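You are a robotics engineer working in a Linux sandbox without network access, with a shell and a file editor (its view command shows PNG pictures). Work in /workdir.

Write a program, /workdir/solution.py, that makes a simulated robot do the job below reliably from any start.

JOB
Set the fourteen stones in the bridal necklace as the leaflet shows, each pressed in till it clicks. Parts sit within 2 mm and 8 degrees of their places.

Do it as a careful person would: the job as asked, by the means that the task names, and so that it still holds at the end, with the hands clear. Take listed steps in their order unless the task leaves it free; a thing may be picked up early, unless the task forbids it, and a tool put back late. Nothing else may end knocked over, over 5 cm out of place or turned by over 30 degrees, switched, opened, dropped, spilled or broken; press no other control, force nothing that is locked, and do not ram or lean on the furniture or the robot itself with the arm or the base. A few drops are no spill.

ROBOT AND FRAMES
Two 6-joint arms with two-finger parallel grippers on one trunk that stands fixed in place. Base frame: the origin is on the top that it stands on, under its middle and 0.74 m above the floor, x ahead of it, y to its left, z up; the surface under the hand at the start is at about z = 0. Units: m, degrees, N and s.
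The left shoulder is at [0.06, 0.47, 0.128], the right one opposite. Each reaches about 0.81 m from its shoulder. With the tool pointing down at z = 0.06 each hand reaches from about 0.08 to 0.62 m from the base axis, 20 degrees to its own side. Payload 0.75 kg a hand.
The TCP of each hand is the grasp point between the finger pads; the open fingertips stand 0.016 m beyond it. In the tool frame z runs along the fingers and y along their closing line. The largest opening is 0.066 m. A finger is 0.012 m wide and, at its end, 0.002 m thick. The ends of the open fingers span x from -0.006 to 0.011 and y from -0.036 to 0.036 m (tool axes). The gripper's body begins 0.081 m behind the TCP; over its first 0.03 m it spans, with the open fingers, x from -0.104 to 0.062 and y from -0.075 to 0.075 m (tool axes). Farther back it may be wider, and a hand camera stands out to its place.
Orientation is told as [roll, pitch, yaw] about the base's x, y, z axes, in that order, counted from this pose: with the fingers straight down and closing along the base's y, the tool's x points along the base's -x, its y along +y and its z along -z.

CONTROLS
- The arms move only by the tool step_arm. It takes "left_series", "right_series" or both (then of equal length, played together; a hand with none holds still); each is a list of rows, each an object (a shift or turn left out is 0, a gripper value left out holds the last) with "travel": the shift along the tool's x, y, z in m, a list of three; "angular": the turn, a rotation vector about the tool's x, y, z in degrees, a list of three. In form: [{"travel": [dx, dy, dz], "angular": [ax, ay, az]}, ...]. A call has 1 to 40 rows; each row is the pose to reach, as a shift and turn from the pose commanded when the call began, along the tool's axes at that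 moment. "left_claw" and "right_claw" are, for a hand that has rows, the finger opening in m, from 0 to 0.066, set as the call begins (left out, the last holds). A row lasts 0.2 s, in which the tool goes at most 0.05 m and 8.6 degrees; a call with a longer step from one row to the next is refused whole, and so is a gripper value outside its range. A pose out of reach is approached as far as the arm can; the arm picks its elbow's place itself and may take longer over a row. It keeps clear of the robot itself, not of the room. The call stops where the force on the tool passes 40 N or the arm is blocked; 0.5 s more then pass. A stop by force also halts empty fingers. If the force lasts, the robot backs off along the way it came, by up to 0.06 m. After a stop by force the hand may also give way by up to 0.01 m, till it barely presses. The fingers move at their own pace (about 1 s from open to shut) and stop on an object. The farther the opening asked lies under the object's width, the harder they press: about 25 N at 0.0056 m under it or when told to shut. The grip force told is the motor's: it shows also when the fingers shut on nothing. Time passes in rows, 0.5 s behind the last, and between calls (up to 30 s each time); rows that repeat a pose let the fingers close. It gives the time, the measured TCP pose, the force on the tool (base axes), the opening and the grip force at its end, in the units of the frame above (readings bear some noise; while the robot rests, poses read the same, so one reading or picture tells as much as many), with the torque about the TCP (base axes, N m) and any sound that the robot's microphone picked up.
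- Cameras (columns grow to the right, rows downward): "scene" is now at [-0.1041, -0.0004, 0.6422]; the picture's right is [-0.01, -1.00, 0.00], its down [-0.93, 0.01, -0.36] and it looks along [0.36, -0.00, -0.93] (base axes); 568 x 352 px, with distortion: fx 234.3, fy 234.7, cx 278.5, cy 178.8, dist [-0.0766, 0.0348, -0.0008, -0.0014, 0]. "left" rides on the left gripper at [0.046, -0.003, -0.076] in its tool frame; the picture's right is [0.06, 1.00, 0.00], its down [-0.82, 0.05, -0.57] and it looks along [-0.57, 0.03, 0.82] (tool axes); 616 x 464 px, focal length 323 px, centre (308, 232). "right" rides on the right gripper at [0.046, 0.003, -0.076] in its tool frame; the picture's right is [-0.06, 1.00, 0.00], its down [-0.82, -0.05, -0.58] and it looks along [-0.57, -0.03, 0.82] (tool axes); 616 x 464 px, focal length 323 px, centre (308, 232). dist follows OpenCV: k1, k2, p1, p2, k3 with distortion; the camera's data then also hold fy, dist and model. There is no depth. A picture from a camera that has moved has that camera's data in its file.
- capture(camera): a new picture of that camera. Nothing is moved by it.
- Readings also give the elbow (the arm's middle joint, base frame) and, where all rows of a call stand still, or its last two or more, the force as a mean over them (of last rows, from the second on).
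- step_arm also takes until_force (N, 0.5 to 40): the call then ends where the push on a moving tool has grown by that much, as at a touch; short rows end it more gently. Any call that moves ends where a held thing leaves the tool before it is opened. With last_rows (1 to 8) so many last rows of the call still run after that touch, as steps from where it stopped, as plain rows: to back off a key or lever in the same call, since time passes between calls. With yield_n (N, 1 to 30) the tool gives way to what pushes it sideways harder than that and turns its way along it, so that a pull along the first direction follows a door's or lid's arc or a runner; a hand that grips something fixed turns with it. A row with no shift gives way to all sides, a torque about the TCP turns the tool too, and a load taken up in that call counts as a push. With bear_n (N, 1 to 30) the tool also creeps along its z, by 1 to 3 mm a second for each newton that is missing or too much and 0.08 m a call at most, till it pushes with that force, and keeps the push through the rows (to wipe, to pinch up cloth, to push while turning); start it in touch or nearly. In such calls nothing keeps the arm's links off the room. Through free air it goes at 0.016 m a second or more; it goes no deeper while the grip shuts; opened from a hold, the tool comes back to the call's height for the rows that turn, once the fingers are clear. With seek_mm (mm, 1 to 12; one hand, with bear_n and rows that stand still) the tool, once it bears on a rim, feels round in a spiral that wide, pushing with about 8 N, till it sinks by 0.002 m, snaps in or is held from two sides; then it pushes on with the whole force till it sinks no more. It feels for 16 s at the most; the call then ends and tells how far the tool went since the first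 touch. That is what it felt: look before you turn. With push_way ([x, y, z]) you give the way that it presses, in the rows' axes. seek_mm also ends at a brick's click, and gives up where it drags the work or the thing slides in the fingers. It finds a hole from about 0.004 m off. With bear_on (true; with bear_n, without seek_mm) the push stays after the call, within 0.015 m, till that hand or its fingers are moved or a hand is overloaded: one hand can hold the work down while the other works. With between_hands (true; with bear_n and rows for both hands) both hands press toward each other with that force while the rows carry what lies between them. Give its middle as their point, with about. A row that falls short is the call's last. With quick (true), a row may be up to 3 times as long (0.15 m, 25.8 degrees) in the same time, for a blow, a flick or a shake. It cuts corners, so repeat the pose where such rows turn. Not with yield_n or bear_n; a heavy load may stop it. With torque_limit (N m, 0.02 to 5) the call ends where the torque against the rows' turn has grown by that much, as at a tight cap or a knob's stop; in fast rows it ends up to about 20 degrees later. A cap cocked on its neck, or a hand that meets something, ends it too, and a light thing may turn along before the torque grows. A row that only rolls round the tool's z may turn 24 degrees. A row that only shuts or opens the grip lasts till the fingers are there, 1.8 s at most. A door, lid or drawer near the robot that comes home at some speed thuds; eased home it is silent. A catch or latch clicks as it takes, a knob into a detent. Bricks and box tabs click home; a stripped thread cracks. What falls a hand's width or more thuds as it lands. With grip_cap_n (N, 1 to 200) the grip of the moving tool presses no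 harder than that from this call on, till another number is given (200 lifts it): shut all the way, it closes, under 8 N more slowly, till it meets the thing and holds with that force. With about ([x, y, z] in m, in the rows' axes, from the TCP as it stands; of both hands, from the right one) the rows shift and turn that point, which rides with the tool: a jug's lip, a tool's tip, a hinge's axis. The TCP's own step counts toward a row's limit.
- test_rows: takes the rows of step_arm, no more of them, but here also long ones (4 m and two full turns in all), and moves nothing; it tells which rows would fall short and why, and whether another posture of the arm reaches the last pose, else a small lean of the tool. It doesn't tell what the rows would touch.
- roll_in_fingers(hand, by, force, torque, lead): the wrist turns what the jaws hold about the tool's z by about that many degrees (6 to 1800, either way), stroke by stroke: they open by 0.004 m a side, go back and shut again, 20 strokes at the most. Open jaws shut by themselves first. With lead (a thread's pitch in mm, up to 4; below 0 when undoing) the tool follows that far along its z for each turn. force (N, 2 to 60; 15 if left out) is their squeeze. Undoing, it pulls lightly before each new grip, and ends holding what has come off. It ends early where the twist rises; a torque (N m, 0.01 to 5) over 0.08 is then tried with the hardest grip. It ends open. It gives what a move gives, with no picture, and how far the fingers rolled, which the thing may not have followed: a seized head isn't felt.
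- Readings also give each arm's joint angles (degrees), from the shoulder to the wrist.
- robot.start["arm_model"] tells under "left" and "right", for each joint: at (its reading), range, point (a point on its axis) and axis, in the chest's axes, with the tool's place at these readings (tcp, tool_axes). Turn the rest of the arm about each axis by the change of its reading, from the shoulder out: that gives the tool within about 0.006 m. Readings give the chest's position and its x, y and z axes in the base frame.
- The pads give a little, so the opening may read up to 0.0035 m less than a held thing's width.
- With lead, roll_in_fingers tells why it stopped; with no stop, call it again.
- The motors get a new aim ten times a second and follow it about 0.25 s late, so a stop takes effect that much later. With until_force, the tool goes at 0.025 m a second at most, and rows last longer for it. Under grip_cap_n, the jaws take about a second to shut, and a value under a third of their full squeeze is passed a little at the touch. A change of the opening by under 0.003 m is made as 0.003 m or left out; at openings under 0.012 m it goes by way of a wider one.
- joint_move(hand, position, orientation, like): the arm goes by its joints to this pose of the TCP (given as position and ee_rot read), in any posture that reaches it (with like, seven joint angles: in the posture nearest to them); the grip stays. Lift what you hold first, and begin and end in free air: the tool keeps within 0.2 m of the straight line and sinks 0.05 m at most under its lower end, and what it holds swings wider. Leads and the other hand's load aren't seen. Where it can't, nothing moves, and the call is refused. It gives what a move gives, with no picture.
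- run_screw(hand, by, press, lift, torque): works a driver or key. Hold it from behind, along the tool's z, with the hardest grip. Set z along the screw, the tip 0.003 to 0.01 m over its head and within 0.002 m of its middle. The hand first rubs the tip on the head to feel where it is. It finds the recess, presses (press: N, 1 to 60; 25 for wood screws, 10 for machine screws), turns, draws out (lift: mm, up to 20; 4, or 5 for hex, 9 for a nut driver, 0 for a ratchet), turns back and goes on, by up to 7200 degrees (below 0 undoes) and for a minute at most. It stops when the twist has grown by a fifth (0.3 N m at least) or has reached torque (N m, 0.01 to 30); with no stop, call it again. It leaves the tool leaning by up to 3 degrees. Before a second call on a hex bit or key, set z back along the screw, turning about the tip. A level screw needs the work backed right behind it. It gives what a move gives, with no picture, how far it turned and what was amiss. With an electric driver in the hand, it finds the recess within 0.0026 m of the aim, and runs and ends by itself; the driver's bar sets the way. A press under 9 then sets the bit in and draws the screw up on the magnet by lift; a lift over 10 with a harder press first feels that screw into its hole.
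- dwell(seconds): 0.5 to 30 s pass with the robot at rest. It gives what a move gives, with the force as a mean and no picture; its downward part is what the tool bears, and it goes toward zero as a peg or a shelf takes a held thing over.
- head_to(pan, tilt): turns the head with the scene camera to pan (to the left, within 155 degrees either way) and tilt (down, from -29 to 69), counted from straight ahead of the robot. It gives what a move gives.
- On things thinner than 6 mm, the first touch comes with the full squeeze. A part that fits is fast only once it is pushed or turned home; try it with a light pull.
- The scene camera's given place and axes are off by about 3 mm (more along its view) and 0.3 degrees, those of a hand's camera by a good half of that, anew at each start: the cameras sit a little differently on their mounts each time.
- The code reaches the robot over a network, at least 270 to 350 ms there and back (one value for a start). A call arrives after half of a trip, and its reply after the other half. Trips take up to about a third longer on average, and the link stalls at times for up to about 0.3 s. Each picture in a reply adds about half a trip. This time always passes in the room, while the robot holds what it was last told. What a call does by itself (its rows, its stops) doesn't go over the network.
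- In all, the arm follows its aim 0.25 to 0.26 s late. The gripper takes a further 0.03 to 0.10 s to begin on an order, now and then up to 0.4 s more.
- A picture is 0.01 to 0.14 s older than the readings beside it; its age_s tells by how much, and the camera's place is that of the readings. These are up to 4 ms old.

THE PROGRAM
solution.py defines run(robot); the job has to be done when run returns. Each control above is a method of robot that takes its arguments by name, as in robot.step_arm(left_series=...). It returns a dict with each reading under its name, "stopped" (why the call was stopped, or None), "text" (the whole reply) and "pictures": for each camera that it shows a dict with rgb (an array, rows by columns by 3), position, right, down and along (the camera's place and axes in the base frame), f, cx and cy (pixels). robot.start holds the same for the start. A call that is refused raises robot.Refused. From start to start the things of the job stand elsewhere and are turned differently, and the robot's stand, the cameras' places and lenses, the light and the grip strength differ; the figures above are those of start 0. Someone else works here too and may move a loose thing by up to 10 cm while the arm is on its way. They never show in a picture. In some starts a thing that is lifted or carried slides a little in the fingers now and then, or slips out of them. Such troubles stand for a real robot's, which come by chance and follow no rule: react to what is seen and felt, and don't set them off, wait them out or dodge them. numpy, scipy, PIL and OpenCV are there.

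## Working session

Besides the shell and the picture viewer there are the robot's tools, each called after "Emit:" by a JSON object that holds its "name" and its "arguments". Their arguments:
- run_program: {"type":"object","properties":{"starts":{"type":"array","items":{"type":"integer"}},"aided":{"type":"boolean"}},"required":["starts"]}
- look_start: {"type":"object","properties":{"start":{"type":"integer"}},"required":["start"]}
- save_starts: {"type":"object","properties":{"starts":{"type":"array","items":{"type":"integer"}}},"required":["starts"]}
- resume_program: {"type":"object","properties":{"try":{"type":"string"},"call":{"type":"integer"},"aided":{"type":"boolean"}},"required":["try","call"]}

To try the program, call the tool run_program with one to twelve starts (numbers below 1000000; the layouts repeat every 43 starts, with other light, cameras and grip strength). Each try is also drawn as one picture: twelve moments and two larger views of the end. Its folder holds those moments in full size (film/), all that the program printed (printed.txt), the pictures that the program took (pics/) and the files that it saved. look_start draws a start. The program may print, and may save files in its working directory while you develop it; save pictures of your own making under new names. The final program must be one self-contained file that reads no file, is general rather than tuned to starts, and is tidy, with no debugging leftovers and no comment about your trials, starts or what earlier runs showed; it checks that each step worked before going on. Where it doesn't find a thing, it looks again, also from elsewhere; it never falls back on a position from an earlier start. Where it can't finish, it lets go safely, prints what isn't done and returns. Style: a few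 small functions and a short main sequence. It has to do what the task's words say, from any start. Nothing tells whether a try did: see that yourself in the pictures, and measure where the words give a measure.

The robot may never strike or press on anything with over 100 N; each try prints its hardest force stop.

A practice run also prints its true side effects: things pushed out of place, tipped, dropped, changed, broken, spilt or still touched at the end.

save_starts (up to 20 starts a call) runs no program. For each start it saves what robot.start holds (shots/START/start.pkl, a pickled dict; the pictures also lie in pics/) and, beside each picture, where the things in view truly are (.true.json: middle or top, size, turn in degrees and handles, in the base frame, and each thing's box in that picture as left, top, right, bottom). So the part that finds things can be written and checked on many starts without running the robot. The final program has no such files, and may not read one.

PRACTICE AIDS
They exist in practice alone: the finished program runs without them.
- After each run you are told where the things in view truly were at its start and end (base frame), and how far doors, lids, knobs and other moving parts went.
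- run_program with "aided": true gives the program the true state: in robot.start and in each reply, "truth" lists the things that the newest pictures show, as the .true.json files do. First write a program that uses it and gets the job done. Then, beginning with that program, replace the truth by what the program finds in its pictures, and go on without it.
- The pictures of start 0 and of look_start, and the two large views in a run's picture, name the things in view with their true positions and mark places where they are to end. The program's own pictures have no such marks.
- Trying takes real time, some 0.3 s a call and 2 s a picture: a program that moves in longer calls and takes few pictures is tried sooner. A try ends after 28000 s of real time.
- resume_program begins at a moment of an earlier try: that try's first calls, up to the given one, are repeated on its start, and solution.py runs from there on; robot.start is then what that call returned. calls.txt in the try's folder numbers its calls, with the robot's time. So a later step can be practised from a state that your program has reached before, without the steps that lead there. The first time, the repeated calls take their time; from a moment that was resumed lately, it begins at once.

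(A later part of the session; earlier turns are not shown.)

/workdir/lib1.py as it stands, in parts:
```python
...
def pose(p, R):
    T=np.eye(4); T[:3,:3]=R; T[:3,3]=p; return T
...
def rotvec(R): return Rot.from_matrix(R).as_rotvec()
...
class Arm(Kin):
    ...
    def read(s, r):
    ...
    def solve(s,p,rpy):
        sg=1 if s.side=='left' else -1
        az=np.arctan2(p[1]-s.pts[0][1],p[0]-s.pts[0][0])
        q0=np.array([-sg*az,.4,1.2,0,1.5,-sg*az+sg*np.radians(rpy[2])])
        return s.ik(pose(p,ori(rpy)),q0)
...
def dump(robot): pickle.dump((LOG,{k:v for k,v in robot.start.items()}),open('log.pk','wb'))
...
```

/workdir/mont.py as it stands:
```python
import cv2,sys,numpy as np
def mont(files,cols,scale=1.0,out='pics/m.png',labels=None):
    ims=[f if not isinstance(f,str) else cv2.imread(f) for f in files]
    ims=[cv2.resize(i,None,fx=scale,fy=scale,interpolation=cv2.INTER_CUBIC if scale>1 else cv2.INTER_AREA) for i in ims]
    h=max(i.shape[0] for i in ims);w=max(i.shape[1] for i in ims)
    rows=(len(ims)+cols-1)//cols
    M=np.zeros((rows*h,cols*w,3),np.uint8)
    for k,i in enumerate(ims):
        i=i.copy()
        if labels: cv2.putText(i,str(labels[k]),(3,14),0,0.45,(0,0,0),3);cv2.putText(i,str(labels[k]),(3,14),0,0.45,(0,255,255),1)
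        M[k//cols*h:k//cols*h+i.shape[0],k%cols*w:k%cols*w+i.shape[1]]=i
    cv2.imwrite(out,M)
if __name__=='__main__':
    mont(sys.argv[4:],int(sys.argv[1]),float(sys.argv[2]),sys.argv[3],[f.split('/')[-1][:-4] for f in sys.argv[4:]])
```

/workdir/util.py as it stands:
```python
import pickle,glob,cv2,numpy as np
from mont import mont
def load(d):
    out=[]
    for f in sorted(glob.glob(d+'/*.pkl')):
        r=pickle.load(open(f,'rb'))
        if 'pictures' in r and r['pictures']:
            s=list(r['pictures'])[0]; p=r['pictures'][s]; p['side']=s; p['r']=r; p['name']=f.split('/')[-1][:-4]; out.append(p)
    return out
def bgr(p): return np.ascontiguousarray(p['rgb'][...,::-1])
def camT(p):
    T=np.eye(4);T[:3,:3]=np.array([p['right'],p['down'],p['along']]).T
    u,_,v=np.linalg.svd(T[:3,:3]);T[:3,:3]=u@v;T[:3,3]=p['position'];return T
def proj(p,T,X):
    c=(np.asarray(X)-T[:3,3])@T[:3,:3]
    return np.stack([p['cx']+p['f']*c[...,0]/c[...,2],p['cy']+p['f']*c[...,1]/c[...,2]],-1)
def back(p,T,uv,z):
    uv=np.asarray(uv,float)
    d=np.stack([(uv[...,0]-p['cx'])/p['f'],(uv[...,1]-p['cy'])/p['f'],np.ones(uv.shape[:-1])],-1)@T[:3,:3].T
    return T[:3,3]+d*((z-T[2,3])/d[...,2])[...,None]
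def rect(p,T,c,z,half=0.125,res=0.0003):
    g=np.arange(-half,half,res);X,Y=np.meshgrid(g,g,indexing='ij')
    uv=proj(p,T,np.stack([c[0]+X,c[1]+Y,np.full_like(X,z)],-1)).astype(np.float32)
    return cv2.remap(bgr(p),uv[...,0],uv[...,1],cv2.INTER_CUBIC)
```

```bash
cd /workdir; cat > ba2.py <<'E'
from util import *
from lib1 import pose,rotvec
from scipy.optimize import least_squares
from scipy.spatial.transform import Rotation as Rot
from scipy import ndimage as ndi, sparse
P=load('runs/006_start0')[:12]+load('runs/005_start0')[1:4]
LOG,_=pickle.load(open('runs/007_start0/log.pk','rb'))
P+=[d['pic'] for d in LOG if d['tag']=='home']
# mm, origin ring centre; z above the table
th0=dict(v0=[-121.5],v=[-113,47,-90,86,-40,111,-5,86],zp=[14.5],ring=[54.5,3,15],
 dots=[-90.5,-88,20,-80,39,-69,57,-53,71,-36,83.],dot=[2.4,14.8],pad=[-170,65,125])
keys=list(th0);sz=[len(th0[k]) for k in keys]
def unpack(x): return dict(zip(keys,np.split(x,np.cumsum(sz)[:-1])))
def contour(th,cam):
    "points, outward (toward dark) normals, kind"
    X=[];N=[];K=[]
    v=th['v'].reshape(-1,2);half=np.r_[[[th['v0'][0],0]],v,[[v[-1,0],60]]]
    for sg in(1,-1):
        h=half*[1,sg]
        for a,b in zip(h[:-1],h[1:]):
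            t=np.linspace(.12,.88,10)[:,None];p=a+(b-a)*t;n=np.array([-(b-a)[1],(b-a)[0]])*sg;n=n/np.linalg.norm(n)
            out=((cam[:2]-p)@n>0)
            X.append(np.c_[p,np.where(out,12,th['zp'][0])]);N.append(np.tile(np.r_[n,0],(10,1)));K+=list(np.where(out,4,0))
    R,r,z=th['ring']
    for side,ang in((-1,np.linspace(20,340,60)),(1,np.r_[np.linspace(20,85,12),-np.linspace(20,85,12)])):
        a=np.radians(ang);rad=np.c_[np.cos(a),np.sin(a),0*a];c=rad*R+[0,0,z];t=np.c_[-np.sin(a),np.cos(a),0*a]
        n=np.cross(t,c-cam);n/=np.linalg.norm(n,axis=1)[:,None];n*=np.sign((n*rad).sum(1))[:,None]*side
        X.append(c+n*r);N.append(rad*side);K+=[1]*len(a)
    d=th['dots'];D=np.r_[[[d[0],0]],d[1:].reshape(-1,2),d[1:].reshape(-1,2)*[1,-1]]
    a=np.arange(8)*np.pi/4;u=np.c_[np.cos(a),np.sin(a),0*a]
    for c in D: X.append(np.r_[c,th['dot'][1]]+u*th['dot'][0]);N.append(-u);K+=[2]*8
    x0,x1,y=th['pad'];c=np.array([[x0,-y],[x0,y],[x1,y],[x1,-y],[x0,-y]])
    for a,b in zip(c[:-1],c[1:]):
        t=np.linspace(.05,.95,14)[:,None];p=a+(b-a)*t;n=np.array([-(b-a)[1],(b-a)[0]]);n=n/np.linalg.norm(n)
        out=((cam[:2]-p)@n>0)
        X.append(np.c_[p,np.full(14,12.)]);N.append(np.tile(np.r_[-n,0],(14,1)));K+=list(np.where(out,5,3))
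    return np.concatenate(X),np.concatenate(N),np.array(K)
def measure(p,T,th,rng):
    X,N,K=contour(th,T[:3,3]);uv=proj(p,T,X);tn=proj(p,T,X+np.cross(N,[0,0,.1]))-uv;n=np.c_[-tn[:,1],tn[:,0]];n/=np.linalg.norm(n,axis=1)[:,None]
    n*=np.sign(((proj(p,T,X+N*.1)-uv)*n).sum(1))[:,None]
    s=np.arange(-rng-2,rng+2.01,.5);q=(uv[:,None]+n[:,None]*s[:,None]).astype(np.float32)
    im=cv2.GaussianBlur(p['rgb'].astype(np.float32),(0,0),.7)
    v=cv2.remap(im,q[...,0],q[...,1],cv2.INTER_LINEAR,borderValue=(np.nan,)*3)
    ch=np.where(np.isin(K,(0,1,4))[:,None],v[...,0],v[...,1])
    g=(ch[:,2:-6]*0+ch[:,3:-5]-ch[:,5:-3]);ins=v[:,:-8];outs=v[:,8:]
    gold=(ins[...,0]>90)&(ins[...,0]>=ins[...,2]-8)
    navy=lambda c:(c.max(-1)<130)&(c[...,2]>.7*c[...,0])&(c[...,2]>c[...,1]+2)
    ok=np.where(np.isin(K,(0,1,4))[:,None],gold&navy(outs),np.where((K==2)[:,None],gold&(outs[...,0]>outs[...,1]+10)&(outs[...,2]>.5*outs[...,1]),(ins[...,1]>ins[...,0]+5)&(ins[...,1]>90)&navy(outs)))
    g=np.nan_to_num(g);k=np.argmax(g*ok*(1-.3*np.abs(s[4:-4])/rng),1).clip(1,g.shape[1]-2);i=np.arange(len(k))
    a,b,c=g[i,k-1],g[i,k],g[i,k+1];good=ok[i,k]&(b>8)&(b>=a)&(b>=c)&(K!=5)
    off=s[4:-4][k]+.25*(a-c)/(a-2*b+c-1e-9)
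    return good,uv+n*off[:,None],n,K
def upd(T,x): return pose(T[:3,3]+x[:3],Rot.from_rotvec(x[3:]/100).as_matrix()@T[:3,:3])
def fitpose(p,T,th,rngs):
    for rng in rngs:
        good,m,n,K=measure(p,T,th,rng);X=contour(th,T[:3,3])[0][good]
        f=lambda x:np.r_[((proj(p,upd(T,x),X)-m[good])*n[good]).sum(1),x*.05]
        r=least_squares(f,np.zeros(6),loss='soft_l1' if rng>5 else 'cauchy',f_scale=max(.5,rng/8));T=upd(T,r.x)
    return T,good.sum(),np.median(np.abs(r.fun[:-6]))
def draw(p,T,th,sc=1.4):
    im=cv2.resize(bgr(p),None,fx=sc,fy=sc,interpolation=cv2.INTER_CUBIC);good,m,n,K=measure(p,T,th,3)
    for q,g in zip(proj(p,T,contour(th,T[:3,3])[0]),good): cv2.circle(im,tuple(int(round(v)) for v in (q+.5)*sc-.5),1,(0,255,0) if g else (255,0,255),-1)
    return im
def init(p,c=(.327,.02)):
    T=camT(p);T[:3,3]=(T[:3,3]-[c[0],c[1],0])*1000;return T
if __name__=='__main__':
    x=np.concatenate([th0[k] for k in keys]).astype(float);th=unpack(x)
    Ts=[fitpose(p,init(p),th,[25,20,15,10,8,6])[0] for p in P]
    for it,rng in enumerate([12,8,6,4,3,3,2]):
        M=[measure(p,T,th,rng) for p,T in zip(P,Ts)]
        def f(z):
            t=unpack(z[:len(x)]);o=[]
            for i,(p,T,(g,m,n,K)) in enumerate(zip(P,Ts,M)):
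                U=upd(T,z[len(x)+6*i:][:6]);o.append(((proj(p,U,contour(t,T[:3,3])[0][g])-m[g])*n[g]).sum(1)*np.where(K[g]==4,.3,1))
            return np.r_[np.concatenate(o),(t['v'][5]-111.5)*50,(t['ring'][2]-15)*.01]
        z=least_squares(f,np.r_[x,np.zeros(6*len(P))],loss='soft_l1',f_scale=.4,max_nfev=6)
        x=z.x[:len(x)];th=unpack(x);Ts=[upd(T,z.x[len(x)+6*i:][:6]) for i,T in enumerate(Ts)]
        print(rng,len(z.fun),np.median(np.abs(z.fun)),flush=True)
    for k in th: print(k,th[k])
    pickle.dump((th,Ts),open('ba.pk','wb'))
    for p,T in zip(P,Ts): T0=init(p);print(T[:3,3]-T0[:3,3],np.degrees(rotvec(T[:3,:3]@T0[:3,:3].T)))
    mont([draw(P[i],Ts[i],th) for i in (0,5,10,15)],2)
E
time python3 ba2.py
```

```text
12 1159 0.5859429407364987
8 1169 0.46949542313333137
6 1184 0.3566165303361779
4 1129 0.38930723071098
3 1074 0.38069945201279115
3 1074 0.38069945201279115
2 954 0.3537912592291791
v0 [-122.327]
v [-112.533   45.713  -86.957   85.541  -43.54   111.718   -4.25    85.22 ]
zp [15.323]
ring [54.484  3.159 14.3  ]
dots [-89.722 -87.46   20.215 -80.488  39.431 -69.548  56.692 -54.892  71.101 -37.219  82.006]
dot [ 2.55  14.401]
pad [-169.077   66.615  125.879]
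[ 1.837  6.796 -0.132] [-1.783 -1.247 -2.73 ]
[-7.486  5.665 -0.816] [-1.646 -4.128 -2.291]
[-1.185  6.141 -0.191] [-1.836 -1.977 -2.509]
[-16.216  30.795  -8.179] [ -0.015 -10.715 -14.67 ]
[-4.079  5.163  1.239] [-0.897 -2.834 -2.716]
[-4.242  7.084  1.058] [-2.628 -3.682 -1.833]
[-6.743  8.03   2.688] [-2.217 -4.176 -2.629]
[-0.053  5.502  2.517] [ 0.473 -1.555 -2.287]
[-6.307  6.765  1.73 ] [-0.586 -3.559 -2.705]
[1.492 3.845 5.077] [ 0.007 -0.514 -2.241]
[ 7.821 -0.658  4.127] [ 0.993  1.347 -2.37 ]
[ 9.048 -3.259  8.616] [ 2.568  0.534 -3.136]
[15.912 -2.487  2.184] [-1.402  4.557  0.976]
[ 2.542 -2.255 -0.216] [-1.251  0.504  1.645]
[ 4.33  -3.64   0.831] [-0.876  1.731  1.48 ]
[ 0.45  10.483  5.32 ] [-1.066 -0.87  -3.295]
[ 3.017 -2.265 -0.214] [-1.284  1.24   1.35 ]
real	0m25.887s
user	0m25.513s
sys	0m0.751s
```

View /workdir/pics/m.png

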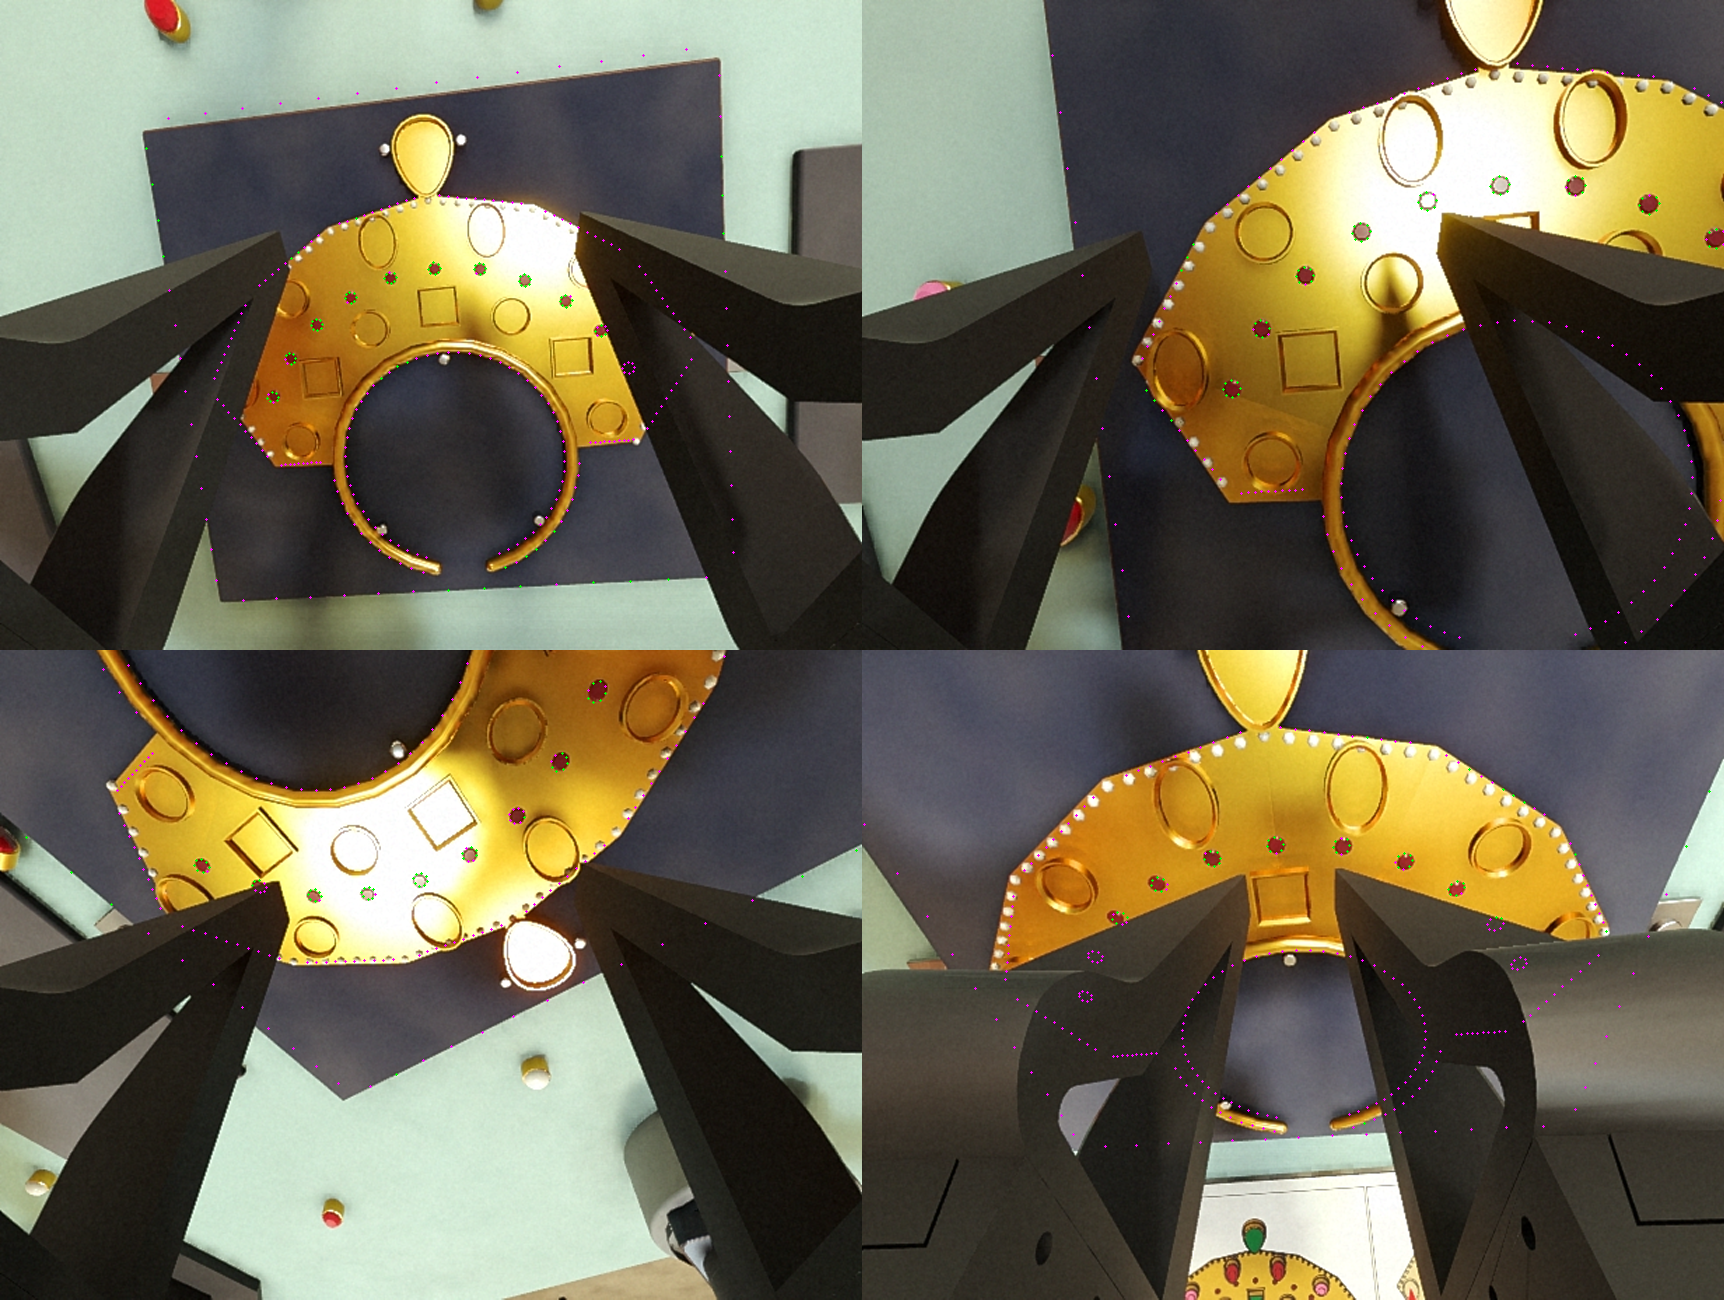

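```bash
cd /workdir; python3 - <<'E'
from ba2 import *
p=P[15];print(p['rgb'][52:72,390].T); print(p['rgb'][205:225,270+35].T)
print(p['rgb'][140:150,270:290,0])
p=P[0];print(p['rgb'][300,230:255].T)
print(p['rgb'][330,100:110].T,p['rgb'][200,150:160].T)
mont([bgr(P[15])[40:240,200:420],bgr(P[16])[40:240,200:420]],2,4)
E
```

```text
[[ 72  73  71  70  74  75  72  71  71  70  71  76  72  99 213 255 249 249 255 255]
 [ 71  71  70  68  68  70  67  67  66  62  62  65  58  82 194 255 241 243 255 255]
 [ 90  90  85  82  84  84  80  79  77  74  75  75  56  50 128 182 183 208 233 239]]
[[202 199 255 255 255 255 220 198 226 245 147  52 137 255 199 180 184 185 192 206]
 [115 134 231 255 255 251 189 153 175 197 107  25 118 255 190 168 171 170 176 191]
 [ 16  35 142 186 202 171  81  26  44  86  38   0 100 245 164 135 133 130 136 156]]
[[202 200 200 203 202 204 201 199 200 199 197 195 199 198 194 193 198 197 196 181]
 [200 199 204 209 203 203 202 202 203 199 196 198 199 199 197 195 199 197 197 203]
 [199 201 202 206 203 200 199 201 203 202 200 196 199 202 198 195 198 198 197 201]
 [199 200 203 208 206 204 204 203 203 201 201 198 202 202 202 199 201 200 197 200]
 [204 202 204 206 204 204 205 206 204 200 198 201 204 200 203 205 205 199 199 203]
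 [202 203 202 204 203 203 203 206 206 203 201 203 204 201 200 203 202 196 201 202]
 [204 203 201 201 203 204 201 201 201 199 201 201 199 200 202 200 197 193 200 199]
 [204 202 200 204 203 202 200 198 198 195 197 199 201 201 202 196 194 191 194 193]
 [201 202 200 204 203 200 202 198 195 194 196 196 195 195 194 189 193 191 194 195]
 [201 199 200 200 200 196 194 192 191 191 194 195 189 188 189 187 191 191 193 195]]
[[177 181 183 176 171 174 172 165 165 168 168 118 121 147 163 179 193 196 201 187 107  45  29  35  37]
 [109 112 113 108 104 107 105  99  98 103 104  51  51  75  90 108 129 137 147 142  77  29  23  34  38]
 [ 12  15  18  14  12  16  16  13  13  20  30   0   0   6  10  16  27  29  42  56  23   7  19  34  39]]
[[43 42 41 42 45 44 44 41 42 43]
 [40 39 37 38 42 41 38 37 40 40]
 [37 37 32 35 38 38 37 33 36 37]] [[44 43 41 40 45 46 46 47 47 47]
 [40 39 36 36 40 42 40 40 44 43]
 [32 29 28 30 31 32 31 33 35 36]]
```

View /workdir/pics/m.png

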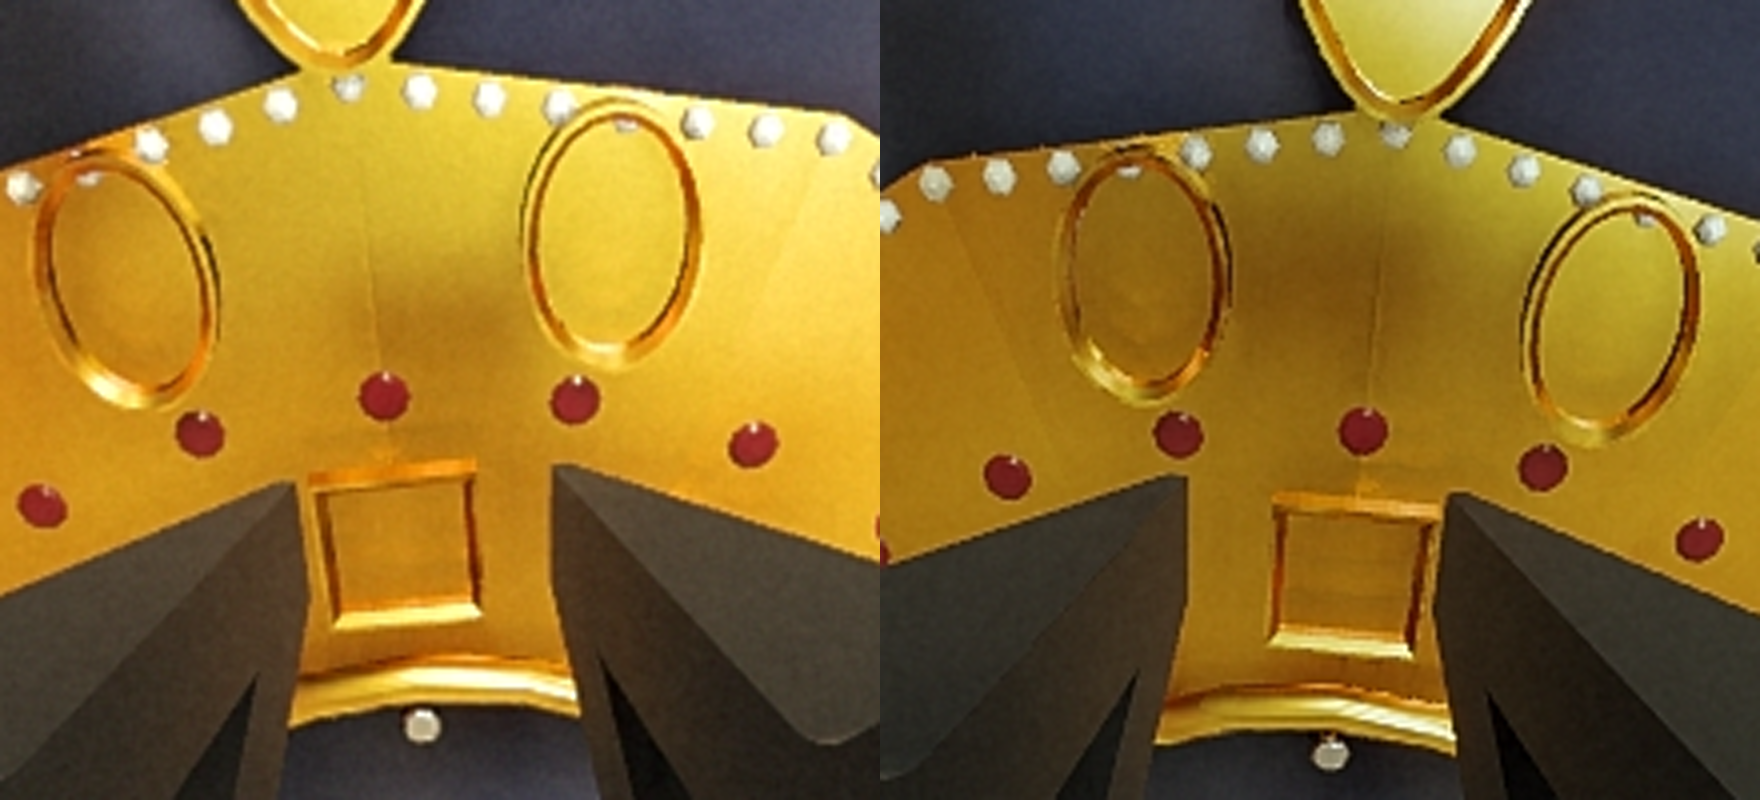

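```bash
cd /workdir; python3 - <<'E'
s=open('ba2.py').read()
s=s.replace("s=np.arange(-rng-2,rng+2.01,.5)","s=np.arange(-rng-4,rng+4.01,.5)")
a=s.index("    ch=np.where");b=s.index("def upd")
s=s[:a]+'''    ch=v@np.float32([.3,.59,.11]);W=v.shape[1];sl=lambda d:slice(8+d,W-8+d)
    g=ch[:,sl(-1)]-ch[:,sl(1)];ins=v[:,sl(-4)];outs=v[:,sl(8)];near=v[:,sl(4)]
    gold=(ins[...,0]>90)&(ins[...,0]>=ins[...,2]-8)
    navy=lambda c:(c.max(-1)<130)&(c[...,2]>c[...,1]+1)
    ins2=v[:,sl(-8)]
    ok=np.where(np.isin(K,(0,1,4))[:,None],gold&navy(outs),np.where((K==2)[:,None],gold&(near[...,0]>near[...,1]+10)&(near[...,2]>.5*near[...,1]),(ins2[...,1]>ins2[...,0]+5)&(ins2[...,1]>90)&navy(outs)))
    g=np.nan_to_num(g);k=np.argmax(g*ok*(1-.3*np.abs(s[8:-8])/rng),1).clip(1,g.shape[1]-2);i=np.arange(len(k))
    a,b,c=g[i,k-1],g[i,k],g[i,k+1];good=ok[i,k]&(b>8)&(b>=a)&(b>=c)&(K!=5)
    off=s[8:-8][k]+.25*(a-c)/(a-2*b+c-1e-9)
    return good,uv+n*off[:,None],n,K
'''+s[b:]
s=s.replace("v=[-113,47,-90,86,-40,111,-5,86]","v=[-112.5,45.7,-87,85.5,-43.5,111.5,-2,85]").replace("pad=[-170,65,125]","pad=[-163,66,125.5]")
s=s.replace(",(t['v'][5]-111.5)*50",",(t['v'][5]-111.5)*5,(t['dots'][0]+89.8)*50")
open('ba2.py','w').write(s)
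E
time python3 ba2.py
```

```text
12 2065 0.5054808736471592
8 2104 0.3722034136964055
6 2097 0.307017666638802
4 2028 0.27734726522305936
3 1939 0.2636125019111226
3 1935 0.24582699882337758
2 1743 0.19372257590292624
v0 [-121.439]
v [-112.577   45.672  -86.722   85.298  -46.881  112.137   -2.252   84.363]
zp [14.34]
ring [54.204  2.391 16.148]
dots [-90.311 -87.228  20.189 -80.404  39.345 -69.401  56.559 -54.843  70.761 -37.394  81.426]
dot [ 2.59  14.095]
pad [-163.508   67.343  125.816]
[ 0.567  6.711 -0.891] [-1.763 -1.681 -2.747]
[-1.367  6.386 -1.047] [-1.924 -2.245 -2.417]
[-1.048  5.808 -0.638] [-1.743 -1.963 -2.463]
[-7.797  4.725 -2.822] [-1.447 -5.119 -2.072]
[-3.608  6.151 -0.275] [-1.384 -2.798 -2.879]
[ 0.12   5.209 -0.772] [-1.859 -1.89  -1.802]
[ 3.703  6.063 -1.272] [-1.741 -0.324 -2.835]
[-0.449  5.419  2.502] [ 0.492 -1.679 -2.343]
[-1.117  4.704  1.605] [ 0.019 -1.905 -2.588]
[-3.629  2.429  1.745] [ 0.779 -2.154 -2.556]
[-1.291  1.766  4.698] [ 0.283 -1.878 -2.301]
[2.135 3.841 4.189] [ 0.042 -1.601 -2.249]
[ 9.484 -1.504  0.459] [-1.633  2.737  0.893]
[ 5.098 -0.847 -0.17 ] [-1.635  1.155  1.379]
[ 3.144 -1.904 -0.408] [-1.497  1.063  1.236]
[-0.543  6.049  2.585] [ 0.306 -1.628 -2.289]
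[ 2.416 -1.56  -0.881] [-1.514  0.923  1.242]
real	0m31.815s
user	0m30.370s
sys	0m0.498s
```

View /workdir/pics/m.png

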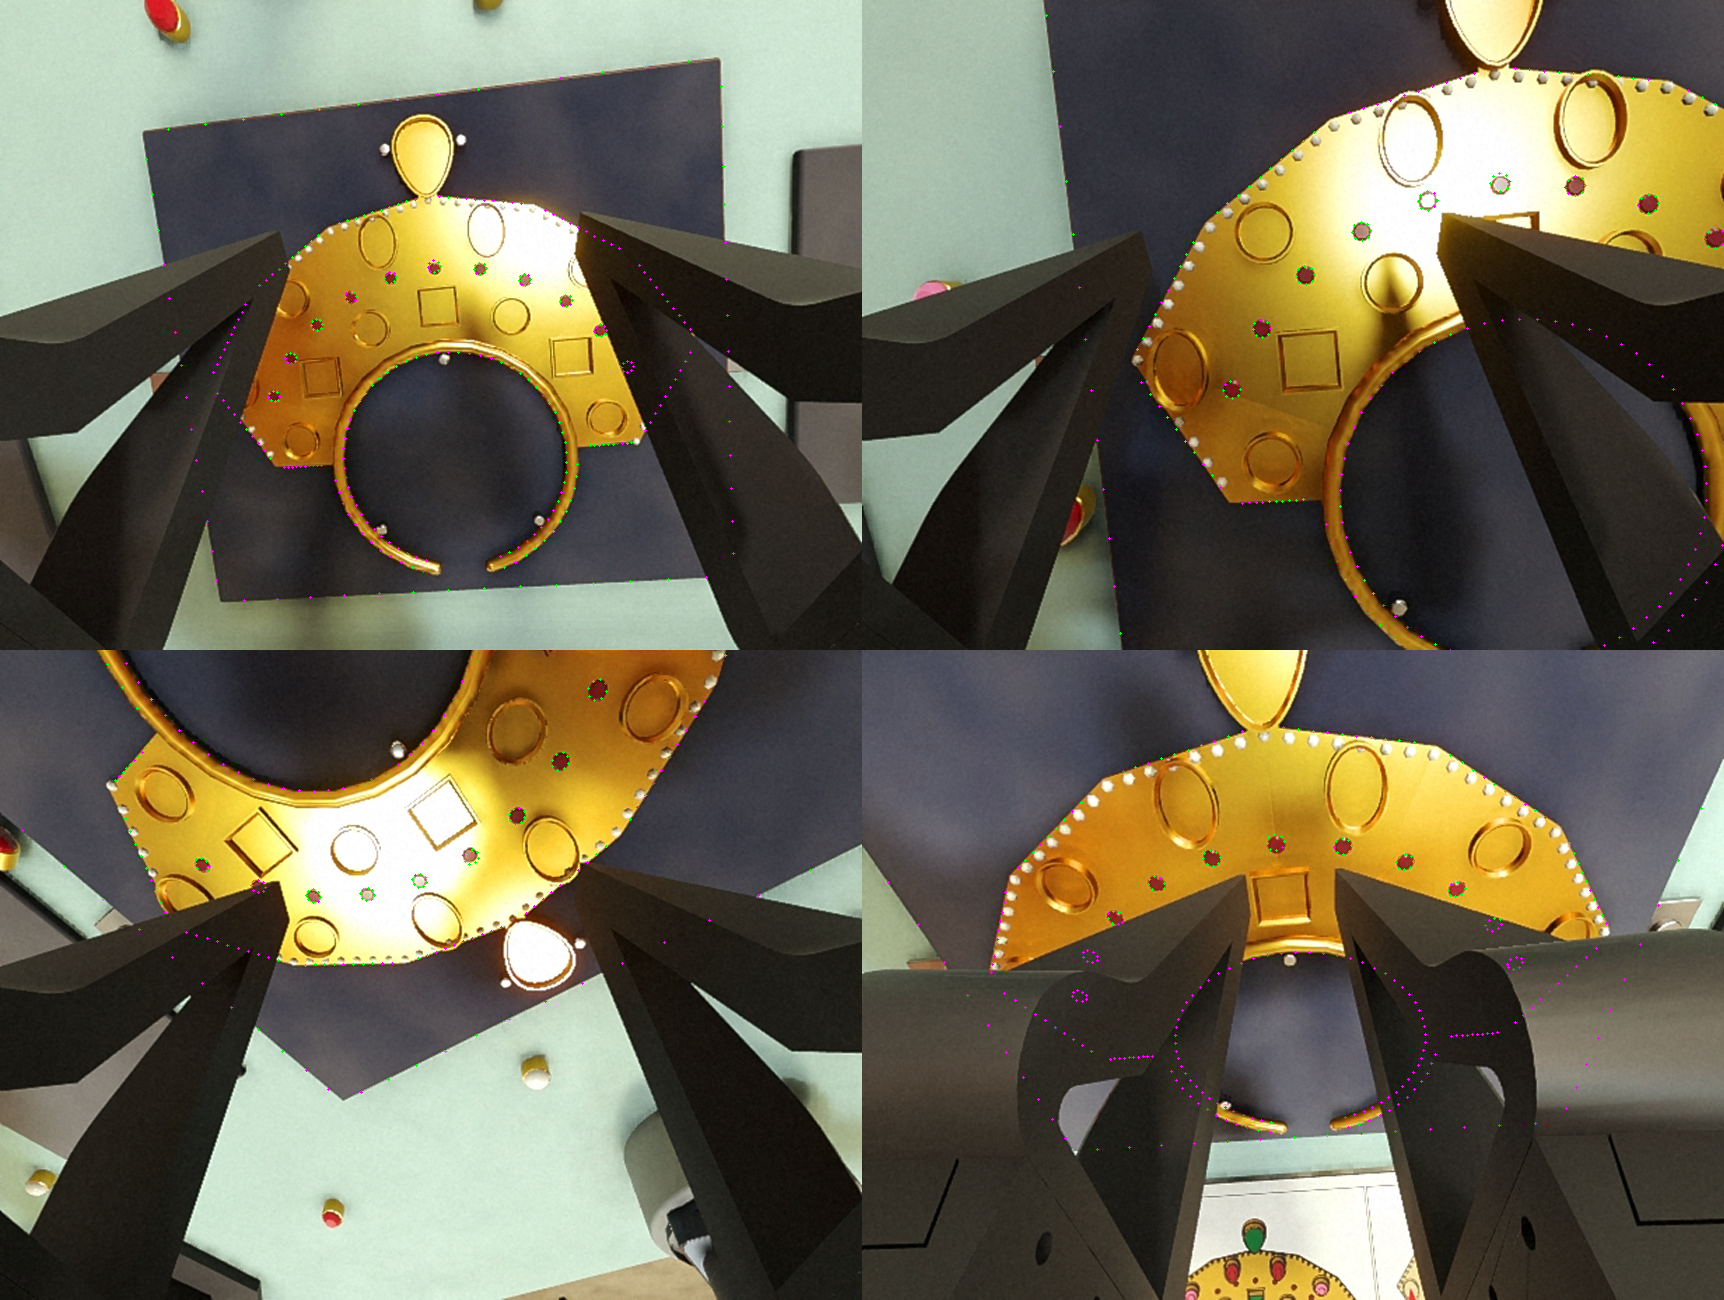

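```bash
cd /workdir; cat > ba3.py <<'E'
from util import *
from lib1 import pose,rotvec,ori
from scipy.optimize import least_squares
from scipy.spatial.transform import Rotation as Rot
from scipy import ndimage as ndi, sparse
np.set_printoptions(precision=2,suppress=True,linewidth=200)
def allpics():
    P=load('runs/006_start0')[:12]+load('runs/005_start0')[1:4]
    LOG,_=pickle.load(open('runs/007_start0/log.pk','rb'))
    return P+[d['pic'] for d in LOG if d['tag']=='home']
th0=dict(v0=[-121.4],v=[-112.5,45.7,-86.7,85.3,-46.9,112,-2.2,84.4,-1.],zp=[14.3],ring=[54.2,2.8,15.5],
 dots=[-89.8,-87.3,20.2,-80.4,39.4,-69.4,56.6,-54.8,70.9,-37.3,81.6],dot=[2.55,14.2],pad=[-163.5,67,125.8],
 pins=[-48.5,31,37,-143.5,16.5,19.,2.2],pend=[-143.5,13,16.,12.8,12.5])
keys=list(th0);sz=[len(th0[k]) for k in keys]
def unpack(x): return dict(zip(keys,np.split(x,np.cumsum(sz)[:-1])))
def contour(th,cam):
    X=[];N=[];K=[]
    v=th['v'][:-1].reshape(-1,2);half=np.r_[[[th['v0'][0],0]],v,[[th['v'][-1],58]]]
    for sg in(1,-1):
        h=half*[1,sg]
        for a,b in zip(h[:-1],h[1:]):
            t=np.linspace(.1,.9,14)[:,None];p=a+(b-a)*t;n=np.array([-(b-a)[1],(b-a)[0]])*sg;n=n/np.linalg.norm(n)
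            out=((cam[:2]-p)@n>0)
            X.append(np.c_[p,np.where(out,12.5,th['zp'][0])]);N.append(np.tile(np.r_[n,0],(14,1)));K+=list(np.where(out,4,0))
    R,r,z=th['ring']
    for side,ang in((-1,np.linspace(20,340,60)),(1,np.r_[np.linspace(20,85,12),-np.linspace(20,85,12)])):
        a=np.radians(ang);rad=np.c_[np.cos(a),np.sin(a),0*a];c=rad*R+[0,0,z];t=np.c_[-np.sin(a),np.cos(a),0*a]
        n=np.cross(t,c-cam);n/=np.linalg.norm(n,axis=1)[:,None];n*=np.sign((n*rad).sum(1))[:,None]*side
        X.append(c+n*r);N.append(rad*side);K+=[1]*len(a)
    d=th['dots'];D=np.r_[[[d[0],0]],d[1:].reshape(-1,2),d[1:].reshape(-1,2)*[1,-1]]
    a=np.arange(8)*np.pi/4;u=np.c_[np.cos(a),np.sin(a),0*a]
    for c in D: X.append(np.r_[c,th['dot'][1]]+u*th['dot'][0]);N.append(-u);K+=[2]*8
    q=th['pins']
    for c in [(q[0],0),(q[1],q[2]),(q[1],-q[2]),(q[3],q[4]),(q[3],-q[4])]: X.append(np.r_[c,q[5]]+u*q[6]);N.append(u);K+=[6]*8
    x0,x1,y=th['pad'];c=np.array([[x0,-y],[x0,y],[x1,y],[x1,-y],[x0,-y]])
    for a,b in zip(c[:-1],c[1:]):
        t=np.linspace(.05,.95,14)[:,None];p=a+(b-a)*t;n=np.array([-(b-a)[1],(b-a)[0]]);n=n/np.linalg.norm(n)
        out=((cam[:2]-p)@n>0)
        X.append(np.c_[p,np.full(14,12.)]);N.append(np.tile(np.r_[-n,0],(14,1)));K+=list(np.where(out,5,3))
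    return np.concatenate(X),np.concatenate(N),np.array(K)
def fingermask(p):
    im=cv2.GaussianBlur(p['rgb'].astype(np.float32),(0,0),1.5)
    m=(im[...,2]<im[...,1]+1)&(im.max(-1)<115)&(im[...,2]>.55*im[...,0])
    m=ndi.binary_opening(m,iterations=3);lab,n=ndi.label(m)
    return ndi.binary_dilation(np.isin(lab,lab[-1][lab[-1]>0]),iterations=4)
def measure(p,T,th,rng):
    if 'fm' not in p: p['fm']=fingermask(p);p['im']=cv2.GaussianBlur(p['rgb'].astype(np.float32),(0,0),.6);p['im'][p['fm']]=np.nan
    X,N,K=contour(th,T[:3,3]);uv=proj(p,T,X);tn=proj(p,T,X+np.cross(N,[0,0,.1]))-uv;n=np.c_[-tn[:,1],tn[:,0]];n/=np.linalg.norm(n,axis=1)[:,None]
    n*=np.sign(((proj(p,T,X+N*.1)-uv)*n).sum(1))[:,None]
    s=np.arange(-rng-4,rng+4.01,.5);q=(uv[:,None]+n[:,None]*s[:,None]).astype(np.float32)
    v=cv2.remap(p['im'],q[...,0],q[...,1],cv2.INTER_LINEAR,borderValue=(np.nan,)*3)
    ch=v@np.float32([.3,.59,.11]);W=v.shape[1];sl=lambda d:slice(8+d,W-8+d)
    g=ch[:,sl(-1)]-ch[:,sl(1)];ins=v[:,sl(-4)];outs=v[:,sl(7)];near=v[:,sl(4)]
    gold=(ins[...,0]>80)&(ins[...,0]>=ins[...,2]-8)
    navy=lambda c:(c.max(-1)<140)&(c[...,2]>.75*c[...,1])&(c[...,2]>.6*c[...,0])
    ins2=v[:,sl(-8)]
    ok=np.where(np.isin(K,(0,1,4,6))[:,None],gold&navy(outs),np.where((K==2)[:,None],gold&(near[...,0]>near[...,1]+10)&(near[...,2]>.5*near[...,1]),(ins2[...,1]>ins2[...,0]+5)&(ins2[...,1]>90)&navy(outs)))
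    g=np.nan_to_num(g);ok[:,1:-1]&=(g[:,1:-1]>=g[:,2:])&(g[:,1:-1]>=g[:,:-2]);ok[:,[0,-1]]=False
    k=np.argmax(g*ok*(1-.3*np.abs(s[8:-8])/rng),1).clip(1,g.shape[1]-2);i=np.arange(len(k))
    a,b,c=g[i,k-1],g[i,k],g[i,k+1];good=ok[i,k]&(b>8)&(K!=5)
    off=s[8:-8][k]+.25*(a-c)/(a-2*b+c-1e-9)
    return good,uv+n*off[:,None],n,K
def upd(T,x): return pose(T[:3,3]+x[:3],Rot.from_rotvec(x[3:]/100).as_matrix()@T[:3,:3])
def fitpose(p,T,th,rngs):
    for rng in rngs:
        good,m,n,K=measure(p,T,th,rng);X=contour(th,T[:3,3])[0][good]
        f=lambda x:np.r_[((proj(p,upd(T,x),X)-m[good])*n[good]).sum(1),x*.05]
        r=least_squares(f,np.zeros(6),loss='soft_l1' if rng>5 else 'cauchy',f_scale=max(.5,rng/8));T=upd(T,r.x)
    return T,good.sum(),np.median(np.abs(r.fun[:-6]))
def draw(p,T,th,sc=1.4):
    im=cv2.resize(bgr(p),None,fx=sc,fy=sc,interpolation=cv2.INTER_CUBIC);good,m,n,K=measure(p,T,th,3)
    for q,g in zip(proj(p,T,contour(th,T[:3,3])[0]),good): cv2.circle(im,tuple(int(round(v)) for v in (q+.5)*sc-.5),1,(0,255,0) if g else (255,0,255),-1)
    return im
def init(p,c=(.327,.02)):
    T=camT(p);T[:3,3]=(T[:3,3]-[c[0],c[1],0])*1000;return T
if __name__=='__main__':
    P=allpics()
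    x=np.concatenate([th0[k] for k in keys]).astype(float);th=unpack(x);x00=x.copy()
    Ts=[fitpose(p,T,th,[12,10,8,6])[0] for p,T in zip(P,pickle.load(open('ba.pk','rb'))[1])]
    for it,rng in enumerate([8,6,5,4,3,3,3,2]):
        M=[measure(p,T,th,rng) for p,T in zip(P,Ts)]
        def f(z):
            t=unpack(z[:len(x)]);o=[]
            for i,(p,T,(g,m,n,K)) in enumerate(zip(P,Ts,M)):
                U=upd(T,z[len(x)+6*i:][:6]);o.append(((proj(p,U,contour(t,T[:3,3])[0][g])-m[g])*n[g]).sum(1)*np.where(K[g]==4,.3,1))
            return np.r_[np.concatenate(o),(z[:len(x)]-x00)*.02,(t['dots'][0]+90)*50]
        z=np.r_[x,np.zeros(6*len(P))];own=np.r_[np.concatenate([np.full(m[0].sum(),i) for i,m in enumerate(M)]),np.full(len(x)+1,-1)]
        r0=f(z);J=np.zeros((len(r0),len(z)))
        for j in range(len(x)): e=np.zeros(len(z));e[j]=1e-4;J[:,j]=(f(z+e)-r0)/1e-4
        for j in range(6):
            e=np.zeros(len(z));e[len(x)+j::6]=1e-4;d=(f(z+e)-r0)/1e-4
            for i in range(len(P)): J[own==i,len(x)+6*i+j]=d[own==i]
        dz=np.zeros(len(z))
        for k in range(12):
            r=r0+J@dz;w=1/(1+(r/max(.5,rng/5))**2);w[-1]=1;dz=-np.linalg.solve((J.T*w)@J+1e-6*np.eye(len(z)),(J.T*w)@r0)
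        z=z+dz;x=z[:len(x)];th=unpack(x);Ts=[upd(T,z[len(x)+6*i:][:6]) for i,T in enumerate(Ts)]
        print(rng,len(r),np.median(np.abs(r)),flush=True)
    for k in th: print(k,th[k])
    pickle.dump((th,Ts),open('ba3.pk','wb'))
    for p,T in zip(P,Ts): T0=init(p);print(T[:3,3]-T0[:3,3],np.degrees(rotvec(T[:3,:3]@T0[:3,:3].T)))
    mont([draw(P[i],Ts[i],th) for i in (0,5,10,15)],2)
E
time python3 ba3.py
```

```text
8 3194 0.19330159086083443
6 3175 0.1738395424510625
5 3177 0.16477543749225396
4 3169 0.16205229375466773
3 3156 0.15337703102486128
3 3153 0.15264280262661614
3 3151 0.14967255145404249
2 3109 0.14673575172263026
v0 [-122.01]
v [-113.16   45.59  -87.81   84.5   -49.49  111.12   -3.31   85.51   -2.39]
zp [15.21]
ring [54.45  2.3  16.78]
dots [-90.   -87.72  20.19 -80.93  39.32 -70.    56.46 -55.53  70.69 -38.23  81.25]
dot [ 2.63 15.03]
pad [-164.98   68.32  126.56]
pins [ -48.68   30.74   37.09 -142.87   16.3    17.55    2.15]
pend [-143.5   13.    16.    12.8   12.5]
[-0.6   5.77  0.43] [-1.52 -1.83 -2.68]
[-0.65  5.61  0.43] [-1.72 -1.81 -2.33]
[-1.05  5.99  0.55] [-1.79 -1.78 -2.4 ]
[-0.88  5.01  0.55] [-1.65 -2.02 -2.05]
[-1.14  6.73  0.89] [-1.63 -1.66 -2.79]
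[-0.42  5.    0.1 ] [-1.79 -1.86 -1.9 ]
[-0.44  6.78  0.57] [-1.91 -1.59 -2.72]
[-1.03  5.49  3.45] [ 0.46 -1.7  -2.32]
[-2.65  4.81  2.16] [-0.01 -2.22 -2.59]
[-2.39  3.05  4.01] [ 0.41 -1.7  -2.33]
[-0.58  1.59  5.11] [ 0.36 -1.43 -2.26]
[1.92 3.26 5.51] [ 0.23 -1.54 -2.36]
[ 1.78 -2.15 -0.23] [-1.49  0.76  0.86]
[ 2.81 -1.97  0.76] [-1.34  0.64  1.38]
[ 2.2  -2.18  0.18] [-1.4   0.91  1.26]
[-0.95  5.57  3.5 ] [ 0.44 -1.61 -2.21]
[ 1.99 -2.05  0.06] [-1.36  0.95  1.3 ]
real	0m9.906s
user	0m9.621s
sys	0m0.432s
```

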